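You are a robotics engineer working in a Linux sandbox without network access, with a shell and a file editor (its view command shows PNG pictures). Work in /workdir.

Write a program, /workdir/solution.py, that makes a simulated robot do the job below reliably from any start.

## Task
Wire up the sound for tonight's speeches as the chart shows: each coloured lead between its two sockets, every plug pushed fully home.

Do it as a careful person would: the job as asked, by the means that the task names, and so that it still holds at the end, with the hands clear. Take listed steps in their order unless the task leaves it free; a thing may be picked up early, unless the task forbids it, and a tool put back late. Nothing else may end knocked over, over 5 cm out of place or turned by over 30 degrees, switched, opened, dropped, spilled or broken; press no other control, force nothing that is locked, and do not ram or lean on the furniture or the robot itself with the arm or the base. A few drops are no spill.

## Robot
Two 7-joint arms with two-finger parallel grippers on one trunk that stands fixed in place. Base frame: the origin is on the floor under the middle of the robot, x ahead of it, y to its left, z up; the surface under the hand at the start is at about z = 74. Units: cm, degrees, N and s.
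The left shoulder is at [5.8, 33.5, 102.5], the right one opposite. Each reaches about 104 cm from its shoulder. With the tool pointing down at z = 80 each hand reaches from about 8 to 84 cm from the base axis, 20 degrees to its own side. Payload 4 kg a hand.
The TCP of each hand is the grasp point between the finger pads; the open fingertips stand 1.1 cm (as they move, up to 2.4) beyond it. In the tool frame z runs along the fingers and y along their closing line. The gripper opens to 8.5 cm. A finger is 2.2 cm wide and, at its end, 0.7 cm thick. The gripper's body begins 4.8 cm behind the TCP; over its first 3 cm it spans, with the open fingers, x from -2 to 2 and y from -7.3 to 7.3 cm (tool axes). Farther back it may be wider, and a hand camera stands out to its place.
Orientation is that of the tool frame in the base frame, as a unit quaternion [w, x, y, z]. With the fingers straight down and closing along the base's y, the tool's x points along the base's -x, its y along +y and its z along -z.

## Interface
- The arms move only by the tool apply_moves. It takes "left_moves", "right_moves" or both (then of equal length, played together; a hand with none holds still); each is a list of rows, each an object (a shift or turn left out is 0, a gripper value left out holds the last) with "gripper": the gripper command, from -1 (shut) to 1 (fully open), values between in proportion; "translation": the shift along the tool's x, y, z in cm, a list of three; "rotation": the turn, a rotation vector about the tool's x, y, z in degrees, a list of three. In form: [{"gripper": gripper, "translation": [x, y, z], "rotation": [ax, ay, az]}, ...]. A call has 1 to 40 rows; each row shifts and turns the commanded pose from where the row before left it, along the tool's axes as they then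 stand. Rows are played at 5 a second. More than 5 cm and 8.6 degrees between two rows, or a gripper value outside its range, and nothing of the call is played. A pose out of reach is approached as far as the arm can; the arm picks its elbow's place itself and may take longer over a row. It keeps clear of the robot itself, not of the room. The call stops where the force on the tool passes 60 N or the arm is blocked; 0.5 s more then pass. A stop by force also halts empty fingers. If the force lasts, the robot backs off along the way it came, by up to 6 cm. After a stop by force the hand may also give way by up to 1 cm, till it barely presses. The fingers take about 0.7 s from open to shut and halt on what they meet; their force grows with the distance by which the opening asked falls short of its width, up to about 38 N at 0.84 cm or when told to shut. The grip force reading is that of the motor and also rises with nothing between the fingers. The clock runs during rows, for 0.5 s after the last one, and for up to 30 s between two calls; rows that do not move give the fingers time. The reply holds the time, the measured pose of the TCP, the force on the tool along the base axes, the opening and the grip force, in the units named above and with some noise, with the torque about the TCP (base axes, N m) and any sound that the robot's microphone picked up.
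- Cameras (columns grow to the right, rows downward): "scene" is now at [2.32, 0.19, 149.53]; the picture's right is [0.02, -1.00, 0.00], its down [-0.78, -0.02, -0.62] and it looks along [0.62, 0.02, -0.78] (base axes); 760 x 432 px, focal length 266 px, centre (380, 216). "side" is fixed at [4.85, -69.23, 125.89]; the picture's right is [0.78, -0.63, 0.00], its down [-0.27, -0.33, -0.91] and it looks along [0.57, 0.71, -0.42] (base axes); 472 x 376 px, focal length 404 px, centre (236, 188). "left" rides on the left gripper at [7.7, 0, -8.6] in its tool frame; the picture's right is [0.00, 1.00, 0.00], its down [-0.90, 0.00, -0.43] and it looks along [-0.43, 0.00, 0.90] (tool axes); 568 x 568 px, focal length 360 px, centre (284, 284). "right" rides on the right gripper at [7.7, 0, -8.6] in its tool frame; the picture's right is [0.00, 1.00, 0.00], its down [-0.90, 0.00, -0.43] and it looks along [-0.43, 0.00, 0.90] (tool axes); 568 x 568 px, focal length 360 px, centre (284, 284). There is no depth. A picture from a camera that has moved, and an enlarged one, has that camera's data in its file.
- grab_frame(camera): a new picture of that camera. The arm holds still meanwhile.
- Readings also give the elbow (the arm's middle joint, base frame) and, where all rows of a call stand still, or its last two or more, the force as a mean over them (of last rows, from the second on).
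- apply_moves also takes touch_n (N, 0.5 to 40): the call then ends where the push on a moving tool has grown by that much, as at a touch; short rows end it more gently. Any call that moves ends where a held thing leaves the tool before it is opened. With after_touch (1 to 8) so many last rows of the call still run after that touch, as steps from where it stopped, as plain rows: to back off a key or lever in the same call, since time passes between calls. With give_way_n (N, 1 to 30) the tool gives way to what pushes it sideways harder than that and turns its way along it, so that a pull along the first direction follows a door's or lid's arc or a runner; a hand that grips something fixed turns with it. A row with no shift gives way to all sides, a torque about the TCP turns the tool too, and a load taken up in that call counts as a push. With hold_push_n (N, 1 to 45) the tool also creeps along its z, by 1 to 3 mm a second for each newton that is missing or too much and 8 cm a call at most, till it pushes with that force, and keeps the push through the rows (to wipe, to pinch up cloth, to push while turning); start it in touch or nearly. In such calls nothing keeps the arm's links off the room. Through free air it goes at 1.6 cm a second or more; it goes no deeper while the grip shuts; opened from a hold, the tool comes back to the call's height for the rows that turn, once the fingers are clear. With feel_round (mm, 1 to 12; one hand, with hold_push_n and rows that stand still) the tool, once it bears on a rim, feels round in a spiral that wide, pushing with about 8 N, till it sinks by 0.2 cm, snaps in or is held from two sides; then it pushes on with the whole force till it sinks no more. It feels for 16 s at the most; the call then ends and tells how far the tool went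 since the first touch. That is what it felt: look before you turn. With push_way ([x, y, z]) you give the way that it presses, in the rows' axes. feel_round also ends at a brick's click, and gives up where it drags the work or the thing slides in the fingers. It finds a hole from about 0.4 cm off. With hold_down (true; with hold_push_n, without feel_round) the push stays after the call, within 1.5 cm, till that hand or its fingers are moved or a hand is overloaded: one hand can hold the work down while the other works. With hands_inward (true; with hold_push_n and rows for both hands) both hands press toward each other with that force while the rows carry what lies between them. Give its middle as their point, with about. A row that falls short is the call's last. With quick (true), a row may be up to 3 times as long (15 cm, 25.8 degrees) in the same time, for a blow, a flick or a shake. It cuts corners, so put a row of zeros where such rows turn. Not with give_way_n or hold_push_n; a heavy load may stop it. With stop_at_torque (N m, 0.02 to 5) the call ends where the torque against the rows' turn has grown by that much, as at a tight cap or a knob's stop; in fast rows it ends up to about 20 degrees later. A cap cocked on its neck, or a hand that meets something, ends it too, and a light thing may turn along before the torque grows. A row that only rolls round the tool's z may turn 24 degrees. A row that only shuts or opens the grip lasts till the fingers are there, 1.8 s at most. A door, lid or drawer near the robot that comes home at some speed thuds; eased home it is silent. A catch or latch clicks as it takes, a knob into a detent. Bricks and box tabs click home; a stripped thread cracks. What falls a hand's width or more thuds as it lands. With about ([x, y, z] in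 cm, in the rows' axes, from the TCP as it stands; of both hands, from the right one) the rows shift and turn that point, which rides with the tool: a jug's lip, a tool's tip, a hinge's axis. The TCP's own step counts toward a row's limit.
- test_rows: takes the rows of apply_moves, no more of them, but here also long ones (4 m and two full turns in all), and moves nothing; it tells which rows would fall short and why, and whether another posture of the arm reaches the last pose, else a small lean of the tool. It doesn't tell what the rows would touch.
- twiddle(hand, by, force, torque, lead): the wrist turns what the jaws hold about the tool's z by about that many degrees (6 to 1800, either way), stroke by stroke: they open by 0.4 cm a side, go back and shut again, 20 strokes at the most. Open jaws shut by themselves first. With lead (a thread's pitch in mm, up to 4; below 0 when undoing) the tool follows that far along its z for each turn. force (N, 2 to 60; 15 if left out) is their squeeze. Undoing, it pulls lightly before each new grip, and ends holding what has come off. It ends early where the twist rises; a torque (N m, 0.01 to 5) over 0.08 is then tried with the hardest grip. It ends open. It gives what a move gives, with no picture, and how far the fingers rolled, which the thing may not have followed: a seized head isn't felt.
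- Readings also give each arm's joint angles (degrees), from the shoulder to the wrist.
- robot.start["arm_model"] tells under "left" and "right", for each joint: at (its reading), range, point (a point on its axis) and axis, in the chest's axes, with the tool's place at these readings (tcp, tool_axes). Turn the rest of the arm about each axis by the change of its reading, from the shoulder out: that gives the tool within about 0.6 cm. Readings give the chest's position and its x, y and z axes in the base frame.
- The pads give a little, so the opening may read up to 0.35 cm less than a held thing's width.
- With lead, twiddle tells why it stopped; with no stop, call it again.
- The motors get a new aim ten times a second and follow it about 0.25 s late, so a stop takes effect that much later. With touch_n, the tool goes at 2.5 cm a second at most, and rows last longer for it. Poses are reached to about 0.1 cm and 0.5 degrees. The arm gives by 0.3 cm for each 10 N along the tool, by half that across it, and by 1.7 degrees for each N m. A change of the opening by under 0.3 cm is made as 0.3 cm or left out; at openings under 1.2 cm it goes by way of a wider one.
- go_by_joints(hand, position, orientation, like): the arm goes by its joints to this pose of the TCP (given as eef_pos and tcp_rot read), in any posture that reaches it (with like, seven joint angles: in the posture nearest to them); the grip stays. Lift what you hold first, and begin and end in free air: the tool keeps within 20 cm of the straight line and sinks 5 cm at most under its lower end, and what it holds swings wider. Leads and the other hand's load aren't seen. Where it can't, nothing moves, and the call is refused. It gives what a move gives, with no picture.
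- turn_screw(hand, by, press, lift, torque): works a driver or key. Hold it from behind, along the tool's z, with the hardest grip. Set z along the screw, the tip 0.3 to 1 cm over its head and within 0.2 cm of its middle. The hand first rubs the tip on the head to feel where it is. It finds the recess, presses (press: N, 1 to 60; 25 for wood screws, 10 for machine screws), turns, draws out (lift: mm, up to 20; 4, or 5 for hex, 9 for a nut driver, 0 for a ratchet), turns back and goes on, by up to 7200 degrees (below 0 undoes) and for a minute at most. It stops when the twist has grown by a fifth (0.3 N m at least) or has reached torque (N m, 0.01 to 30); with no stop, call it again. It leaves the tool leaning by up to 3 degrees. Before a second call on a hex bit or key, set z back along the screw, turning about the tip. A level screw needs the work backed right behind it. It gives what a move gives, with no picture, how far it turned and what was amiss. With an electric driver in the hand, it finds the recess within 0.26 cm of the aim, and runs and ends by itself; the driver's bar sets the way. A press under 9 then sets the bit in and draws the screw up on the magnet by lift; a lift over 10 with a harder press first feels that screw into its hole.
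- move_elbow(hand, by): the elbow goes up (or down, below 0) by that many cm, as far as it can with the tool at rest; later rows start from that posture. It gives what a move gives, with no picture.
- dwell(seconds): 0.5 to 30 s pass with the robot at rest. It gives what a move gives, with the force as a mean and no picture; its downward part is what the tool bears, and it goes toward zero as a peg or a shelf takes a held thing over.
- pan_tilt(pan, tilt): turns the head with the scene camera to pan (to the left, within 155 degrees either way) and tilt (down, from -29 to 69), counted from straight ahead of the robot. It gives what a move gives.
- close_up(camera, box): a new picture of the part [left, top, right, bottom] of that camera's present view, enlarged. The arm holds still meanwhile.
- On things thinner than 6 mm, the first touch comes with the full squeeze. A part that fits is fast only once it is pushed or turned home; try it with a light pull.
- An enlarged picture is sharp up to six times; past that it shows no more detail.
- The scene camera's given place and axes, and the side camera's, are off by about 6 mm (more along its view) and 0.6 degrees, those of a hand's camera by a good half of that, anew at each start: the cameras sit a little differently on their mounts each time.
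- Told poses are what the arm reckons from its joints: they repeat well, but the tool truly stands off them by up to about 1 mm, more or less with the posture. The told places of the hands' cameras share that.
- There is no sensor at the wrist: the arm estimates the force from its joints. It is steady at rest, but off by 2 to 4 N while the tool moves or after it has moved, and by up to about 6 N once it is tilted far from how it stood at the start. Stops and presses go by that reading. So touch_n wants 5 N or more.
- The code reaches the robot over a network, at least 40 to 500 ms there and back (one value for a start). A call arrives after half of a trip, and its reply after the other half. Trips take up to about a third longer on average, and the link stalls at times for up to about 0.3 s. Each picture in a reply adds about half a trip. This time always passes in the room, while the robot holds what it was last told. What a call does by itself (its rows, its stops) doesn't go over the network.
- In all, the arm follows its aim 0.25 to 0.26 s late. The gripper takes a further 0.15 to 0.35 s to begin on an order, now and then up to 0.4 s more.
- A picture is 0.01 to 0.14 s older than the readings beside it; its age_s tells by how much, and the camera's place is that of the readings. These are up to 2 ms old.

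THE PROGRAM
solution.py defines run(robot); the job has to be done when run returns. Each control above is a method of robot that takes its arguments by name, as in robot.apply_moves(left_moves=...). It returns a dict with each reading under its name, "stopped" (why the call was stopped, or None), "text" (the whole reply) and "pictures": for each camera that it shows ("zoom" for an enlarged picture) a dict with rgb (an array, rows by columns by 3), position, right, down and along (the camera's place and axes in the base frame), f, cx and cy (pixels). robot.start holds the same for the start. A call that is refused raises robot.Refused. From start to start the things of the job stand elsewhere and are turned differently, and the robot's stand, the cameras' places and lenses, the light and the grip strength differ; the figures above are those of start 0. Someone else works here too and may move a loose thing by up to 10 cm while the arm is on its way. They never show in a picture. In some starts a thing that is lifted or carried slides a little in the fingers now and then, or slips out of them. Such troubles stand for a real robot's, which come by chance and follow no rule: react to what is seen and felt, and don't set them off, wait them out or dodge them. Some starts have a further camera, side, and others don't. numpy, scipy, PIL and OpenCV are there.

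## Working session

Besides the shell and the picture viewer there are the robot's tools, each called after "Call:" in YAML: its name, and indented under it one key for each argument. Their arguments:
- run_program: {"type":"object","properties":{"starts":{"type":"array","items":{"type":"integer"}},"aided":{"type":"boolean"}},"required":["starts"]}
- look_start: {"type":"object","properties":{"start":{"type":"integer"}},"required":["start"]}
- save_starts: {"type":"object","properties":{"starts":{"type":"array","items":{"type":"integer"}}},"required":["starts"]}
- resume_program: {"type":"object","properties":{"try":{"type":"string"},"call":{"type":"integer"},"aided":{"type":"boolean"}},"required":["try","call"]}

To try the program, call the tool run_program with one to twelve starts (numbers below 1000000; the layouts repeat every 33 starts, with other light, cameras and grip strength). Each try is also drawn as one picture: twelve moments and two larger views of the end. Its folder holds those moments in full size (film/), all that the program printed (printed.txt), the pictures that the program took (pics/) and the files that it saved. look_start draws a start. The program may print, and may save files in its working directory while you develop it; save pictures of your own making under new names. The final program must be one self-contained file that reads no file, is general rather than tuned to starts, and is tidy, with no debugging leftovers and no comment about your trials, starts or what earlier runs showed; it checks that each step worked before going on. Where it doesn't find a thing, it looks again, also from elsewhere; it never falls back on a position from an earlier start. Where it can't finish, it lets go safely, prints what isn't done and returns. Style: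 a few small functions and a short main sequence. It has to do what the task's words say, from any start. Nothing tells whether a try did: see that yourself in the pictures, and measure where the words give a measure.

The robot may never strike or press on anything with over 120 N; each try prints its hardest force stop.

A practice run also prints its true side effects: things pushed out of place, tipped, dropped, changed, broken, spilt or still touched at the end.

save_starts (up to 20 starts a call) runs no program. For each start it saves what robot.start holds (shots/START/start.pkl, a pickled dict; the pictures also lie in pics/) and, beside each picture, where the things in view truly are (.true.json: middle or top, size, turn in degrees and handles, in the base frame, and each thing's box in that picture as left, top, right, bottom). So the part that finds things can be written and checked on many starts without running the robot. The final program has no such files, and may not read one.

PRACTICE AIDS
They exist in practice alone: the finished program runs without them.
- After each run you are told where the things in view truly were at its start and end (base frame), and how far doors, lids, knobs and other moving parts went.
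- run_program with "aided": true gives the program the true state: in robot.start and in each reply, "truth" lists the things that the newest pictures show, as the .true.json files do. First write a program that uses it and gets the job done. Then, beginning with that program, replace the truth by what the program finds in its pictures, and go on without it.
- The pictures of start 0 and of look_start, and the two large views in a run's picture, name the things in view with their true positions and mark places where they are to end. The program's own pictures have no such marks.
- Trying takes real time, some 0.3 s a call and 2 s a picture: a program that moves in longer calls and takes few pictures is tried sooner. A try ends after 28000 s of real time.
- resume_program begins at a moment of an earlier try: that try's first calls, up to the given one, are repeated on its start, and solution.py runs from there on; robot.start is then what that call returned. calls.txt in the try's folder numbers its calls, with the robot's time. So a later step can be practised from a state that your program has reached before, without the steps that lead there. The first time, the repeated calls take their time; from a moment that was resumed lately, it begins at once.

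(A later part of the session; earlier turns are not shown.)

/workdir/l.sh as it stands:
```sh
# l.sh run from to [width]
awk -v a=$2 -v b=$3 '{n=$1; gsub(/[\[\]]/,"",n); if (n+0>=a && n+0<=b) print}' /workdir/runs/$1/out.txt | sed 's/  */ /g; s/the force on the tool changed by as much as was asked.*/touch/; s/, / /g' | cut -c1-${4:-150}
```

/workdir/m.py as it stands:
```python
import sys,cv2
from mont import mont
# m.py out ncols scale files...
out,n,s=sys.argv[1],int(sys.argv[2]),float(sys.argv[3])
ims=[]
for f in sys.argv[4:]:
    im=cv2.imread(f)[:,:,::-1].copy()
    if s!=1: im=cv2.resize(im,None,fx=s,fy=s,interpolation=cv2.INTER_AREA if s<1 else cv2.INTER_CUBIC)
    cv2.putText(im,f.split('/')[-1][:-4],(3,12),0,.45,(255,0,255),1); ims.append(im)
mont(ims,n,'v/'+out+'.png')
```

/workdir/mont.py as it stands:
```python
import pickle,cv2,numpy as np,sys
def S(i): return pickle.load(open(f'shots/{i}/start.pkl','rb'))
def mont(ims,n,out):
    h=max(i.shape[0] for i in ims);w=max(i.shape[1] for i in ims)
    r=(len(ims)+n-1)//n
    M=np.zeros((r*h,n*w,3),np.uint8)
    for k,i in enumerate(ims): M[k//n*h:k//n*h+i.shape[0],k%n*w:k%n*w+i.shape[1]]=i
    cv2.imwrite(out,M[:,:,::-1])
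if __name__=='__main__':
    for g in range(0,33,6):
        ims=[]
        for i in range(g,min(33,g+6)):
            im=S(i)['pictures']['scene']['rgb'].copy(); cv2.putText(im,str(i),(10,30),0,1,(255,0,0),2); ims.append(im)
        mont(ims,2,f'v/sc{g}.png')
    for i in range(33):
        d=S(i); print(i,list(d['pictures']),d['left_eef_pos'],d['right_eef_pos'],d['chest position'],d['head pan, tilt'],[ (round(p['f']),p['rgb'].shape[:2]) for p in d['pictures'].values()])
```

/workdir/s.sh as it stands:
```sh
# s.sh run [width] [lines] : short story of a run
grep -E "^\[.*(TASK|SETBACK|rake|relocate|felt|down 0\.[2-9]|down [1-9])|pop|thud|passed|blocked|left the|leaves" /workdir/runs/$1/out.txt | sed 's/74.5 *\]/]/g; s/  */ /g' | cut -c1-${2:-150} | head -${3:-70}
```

View /workdir/v/a.png

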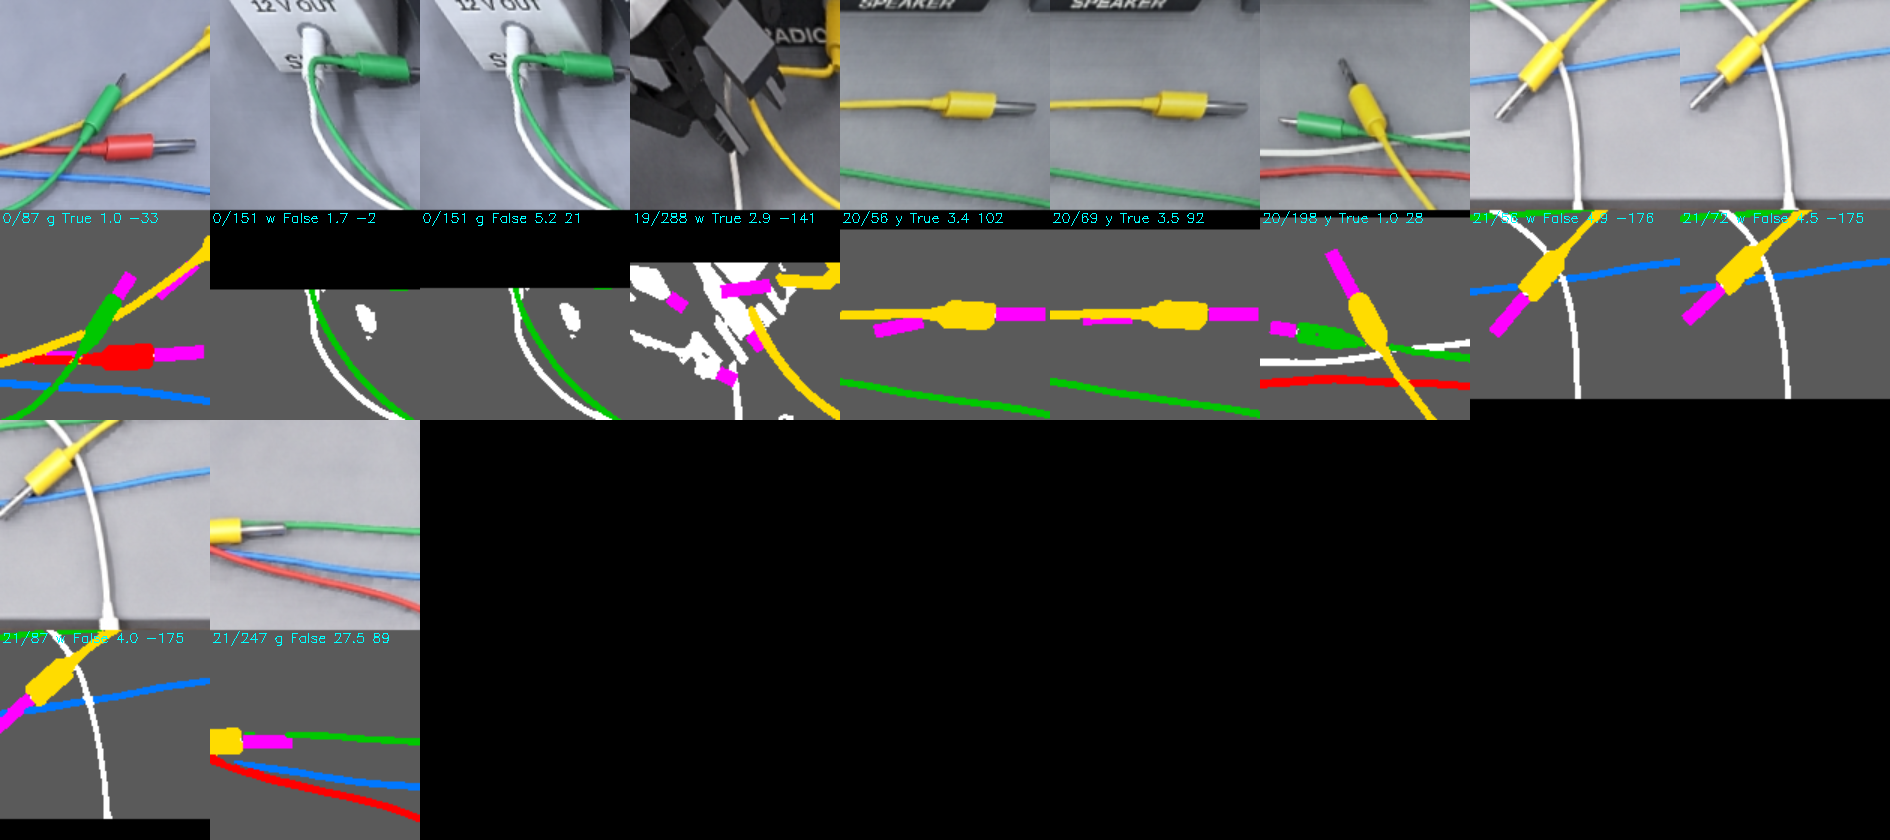

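```bash
cd /workdir && sh s.sh 015_start19 130 70 | grep -v felt; sh l.sh 015_start19 277 292 200; sh s.sh 015_start21 130 70 | grep -v felt; python3 m.py a 3 0.5 $(ls runs/015_start21/0*_top.jpg | head -18); python3 m.py b 3 0.5 $(ls runs/015_start19/0*_top.jpg | head -15)
```

```text
[56] TASK 0 white [64.86 30.92 ] 79.1 True None 0.0 0.0 0
[63] relocate left [63.22 22.4 ] 8.67 [-12.12 7. 0. ] 8.75 [58.08 34.54 ]
[74] TASK 2 yellow [65.39 14.03 ] 67.1 True None 0.0 0.0 0
[74] rake left [63.29 8.24 ] 0 8 0
[86] TASK 0 white [51.87 38.2 ] 80.1 True left 0.0 0.0 0
[122] TASK 1 white [61.43 7.46 ] -58.9 True left 0.01 0.35 0
[131] relocate left [54.63 18.58 ] 13.04 [-7. 12.12 0. ] 9.47 [54.29 19.49 ]
[142] TASK 1 white [56.31 21.09 ] -31.9 True left 0.0 0.31 0
[149] relocate left [51.5 24.3 ] 5.78 [-5. 0. 0.] 5.71 [51.45 21.3 ]
[160] TASK 1 white [49.84 19.31 ] -50.9 True left 0.0 0.25 0
[165] down 0.93
[166] SETBACK something lies under the fingers
[172] TASK 1 white [49.84 19.31 ] -50.9 True left 0.0 0.25 0
[180] relocate left [46.44 23.46 ] 5.37 [1.5 2.6 0. ] 4.93 [51.24 21.82 ]
[191] TASK 1 white [51.05 21.61 ] -44.9 True left 0.0 0.0 0
[226] TASK 2 yellow [59.14 20.18 ] 94.1 True left 0.03 0.0 0
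[270] TASK 3 yellow [ 59.16 -15.03 ] -77.9 True left 0.03 0.29 5.73
[277] relocate left [59.34 14.26 ] 29.48 [2.59 9.66 0. ] 13.31 [59.84 -5.49 ]
[279] SETBACK the left arm was held up
 285 t470.0 l 10r [59.41, 23.07, 82.44] y43.8 t-3.6 F [12.4, -14.1, -17.6] g 2.75 STOP 4 (left hand): the arm was blocked; the com
[288] TASK 1 white [64.02 24.65 ] -140.9 True None 0.0 0.23 0
[290] SETBACK the white cord is not where it was seen
[296] TASK 3 yellow [57.43 -3.37 ] -89.9 True left 0.0 0.36 5.55
[307] relocate left [57.85 21.73 ] 25.92 [8.66 5. 0. ] 35.85 [59.02 1.92 ]
[318] TASK 3 yellow [57.17 4.53 ] -87.9 True left 0.02 0.27 0
[325] down 0.32
[368] TASK 7 red [ 62.22 -17.17 ] -77.9 True right 0.02 0.0 0
[419] TASK 5 red [52.92 13.26 ] 113.1 True right 0.03 0.29 11.98
[427] relocate right [54.93 -2.06 ] 15.45 [ -0. -14. 0.] 8.85 [53.87 -0.65 ]
[438] TASK 5 red [57.41 -0.88 ] 49.1 True right 0.0 0.04 0
[510] TASK 9 blue [ 50.06 -43.18 ] -110.9 True right 0.03 0.15 0
[516] down 0.82
[517] SETBACK something lies under the fingers
[523] TASK 9 blue [ 50.34 -43.34 ] -109.9 True right 0.03 0.09 0
[557] TASK 6 blue [53.27 -6.98 ] 83.1 True right 0.0 0.11 0
[595] TASK 8 green [ 48.51 -44.78 ] -87.9 True right 0.0 0.0 0
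[629] TASK 4 green [47.93 12.66 ] 85.1 True left 0.03 0.0 3.4
[636] relocate left [47.45 6.86 ] 5.82 [ 2.5 -4.33 0. ] 6.12 [50.16 8.35 ]
[647] TASK 4 green [50.77 8.35 ] 80.1 True left 0.05 0.0 0
[654] relocate left [49.9 2.68 ] 5.74 [ 2.5 -4.33 0. ] 5.36 [53. 4.05 ]
[665] TASK 4 green [54.08 4.1 ] 66.1 True left 0.0 0.0 0
 277 t453.1 l 1r [59.34 14.25 76.57] y57.9 t0.1 F [-0.5 -0.6 0.1] g 0.24 
[277] relocate left [59.34 14.26 74.5 ] 29.48 [2.59 9.66 0. ] 13.31 [59.84 -5.49 74.5 ]
 278 t455.8 l 2r touch_n=12 [62.08 17.97 78.57] y58.0 t-0.0 F [-1.2 -0.7 -0.9] g 0.24 
 279 t459.1 l 2r touch_n=12 [61.53 22.71 78.61] y57.5 t-0.0 F [1.9 -5.7 -2.5] g 0.24 STOP 2 (left hand): touch
[279] SETBACK the left arm was held up
 280 t460.2 l 1r touch_n=12 [60.61 22.44 78.65] y57.5 t-0.1 F [5.7 -9.0 -3.0] g 0.24 
 281 t462.0 l 6r touch_n=6 [60.69 22.38 76.66] y57.5 t0.0 F [6.4 -9.8 1.5] g 0.24 
 282 t464.6 l 1r [60.94 22.22 76.93] y57.2 t0.2 F [-0.5 -0.2 -1.5] g 2.65 
 283 t467.3 l 2r touch_n=20 [59.2 22.22 81.07] y57.5 t-0.4 F [8.9 -10.7 -9.0] g 2.79 
 284 t468.8 l 2r [59.26 21.44 84.18] y56.7 t-2.6 F [22.5 -19.2 -34.2] g 2.89 
 285 t470.0 l 10r [59.41 23.07 82.44] y43.8 t-3.6 F [12.4 -14.1 -17.6] g 2.75 STOP 4 (left hand): the arm was blocked; the commanded pose is now the measured one
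[288] SURVEY [0 2]
[288] TASK 1 white [64.02 24.65 74.5 ] -140.9 True None 0.0 0.23 0
[288] free 5.01 [62.81 29.57 74.5 ]
 289 t476.0 l 17r [60.57 26.14 86.18] y-88.8 t0.1 F [-0.1 0.5 -2.4] g 6.05 
[290] SETBACK the white cord is not where it was seen
 291 t479.3 l 2r touch_n=20 [58.97 26.04 91.21] y-88.5 t0.1 F [-1.3 -0.8 -2.1] g 6.05 
 292 t480.1 l 1r [58.97 26.03 91.18] y-88.5 t0.1 F [-1.3 -0.9 -2.1] g 6.05 
[56] TASK 1 white [30.92 6.77 ] -175.87 False None 0.0 0.0 0
[64] relocate left [36. 7.18 ] 5.1 [13.52 3.62 0. ] 15.21 [44.44 10.36 ]
[65] SETBACK the left arm was held up
[72] TASK 1 white [30.93 6.67 ] -175.33 False None 0.0 0.0 0
[79] relocate left [35.82 7.24 ] 5.01 [13.52 3.62 0. ] 14.82 [44.44 10.29 ]
[80] SETBACK the left arm was held up
[87] TASK 1 white [30.88 6.52 ] -174.82 False None 0.0 0.0 0
[95] relocate left [45.13 13.1 ] 16.32 [ 5.95 22.22 0. ] 34.7 [41.71 21.96 ]
[106] TASK 0 white [49.06 56.43 ] 106.06 True left 0.0 0.0 0
[139] TASK 1 white [44.35 15.72 ] -109.94 True left 0.0 0.3 0
[148] relocate left [45.12 31.34 ] 15.64 [ 3.62 13.52 0. ] 9.51 [46.41 29.4 ]
[159] TASK 1 white [45.04 27.02 ] -70.94 True left 0.0 0.56 0
[167] relocate left [42.28 35.43 ] 8.86 [2.5 4.33 0. ] 4.86 [46.07 31. ]
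[178] TASK 2 yellow [42.63 29.9 ] 102.06 True left 0.0 0.0 0
[229] TASK 3 yellow [45.26 -5.41 ] -86.94 True left 0.04 0.25 5.81
[236] relocate left [48.41 21.92 ] 27.52 [-2.59 9.66 0. ] 24.74 [45.4 4.07 ]
[238] SETBACK the left arm was held up
[247] TASK 4 green [46.93 0.32 ] 88.58 False None 0.0 0.0 0
[255] relocate right [46.77 -4.97 ] 5.3 [ 2.6 -1.5 0. ] 4.49 [49.43 -1.17 ]
[266] TASK 3 yellow [46.52 3.59 ] -87.94 True left 0.03 0.19 5.86
[274] relocate left [45.7 15.15 ] 11.59 [-7. 12.12 0. ] 9.14 [42.09 16.19 ]
[285] TASK 3 yellow [42.56 16.46 ] -61.94 True left 0.01 0.17 0
[290] down 0.67
[291] SETBACK something lies under the fingers
[297] TASK 3 yellow [42.99 16.42 ] -60.94 True left 0.02 0.08 0
[305] relocate left [38.8 25.79 ] 10.26 [ 4.83 -1.29 0. ] 5.05 [44.64 15.98 ]
[316] TASK 3 yellow [46.16 14.09 ] -52.94 True left 0.01 0.1 0
[321] down 0.32
[369] TASK 7 red [ 36.68 -11.55 ] -113.94 True right 0.03 0.0 0
[417] TASK 5 red [44.48 5.49 ] 70.06 True left 0.02 0.18 0
[423] down 0.3
[470] TASK 1 white [46.95 29.49 ] -59.94 True left 0.13 0.03 0
[478] relocate left [43.94 34.58 ] 5.91 [0. 5. 0.] 4.62 [46.71 34.36 ]
[489] TASK 9 blue [ 44.42 -12.54 ] -78.94 True right 0.14 0.13 0
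[497] relocate right [42.86 -5.26 ] 7.44 [-1.29 -4.83 0. ] 6.92 [ 43.52 -15.89 ]
[508] TASK 9 blue [ 43.36 -17.42 ] -75.94 True right 0.0 0.0 0
[546] TASK 6 blue [36.63 15.42 ] 93.06 True right 0.0 0.0 0
[584] TASK 8 green [ 48.87 -37.66 ] -85.94 True right 0.0 0.0 0
[620] TASK 4 green [47.95 11.23 ] 83.06 True left 0.0 0.0 0
[658] TASK 1 white [46.07 29.97 ] -60.94 True left 0.0 0.0 0
[665] relocate left [42.2 37.25 ] 8.24 [-1.5 2.6 0. ] 4.27 [44.6 32.59 ]
[676] TASK 1 white [43.36 31.09 ] -67.94 True left 0.0 0.0 0
```

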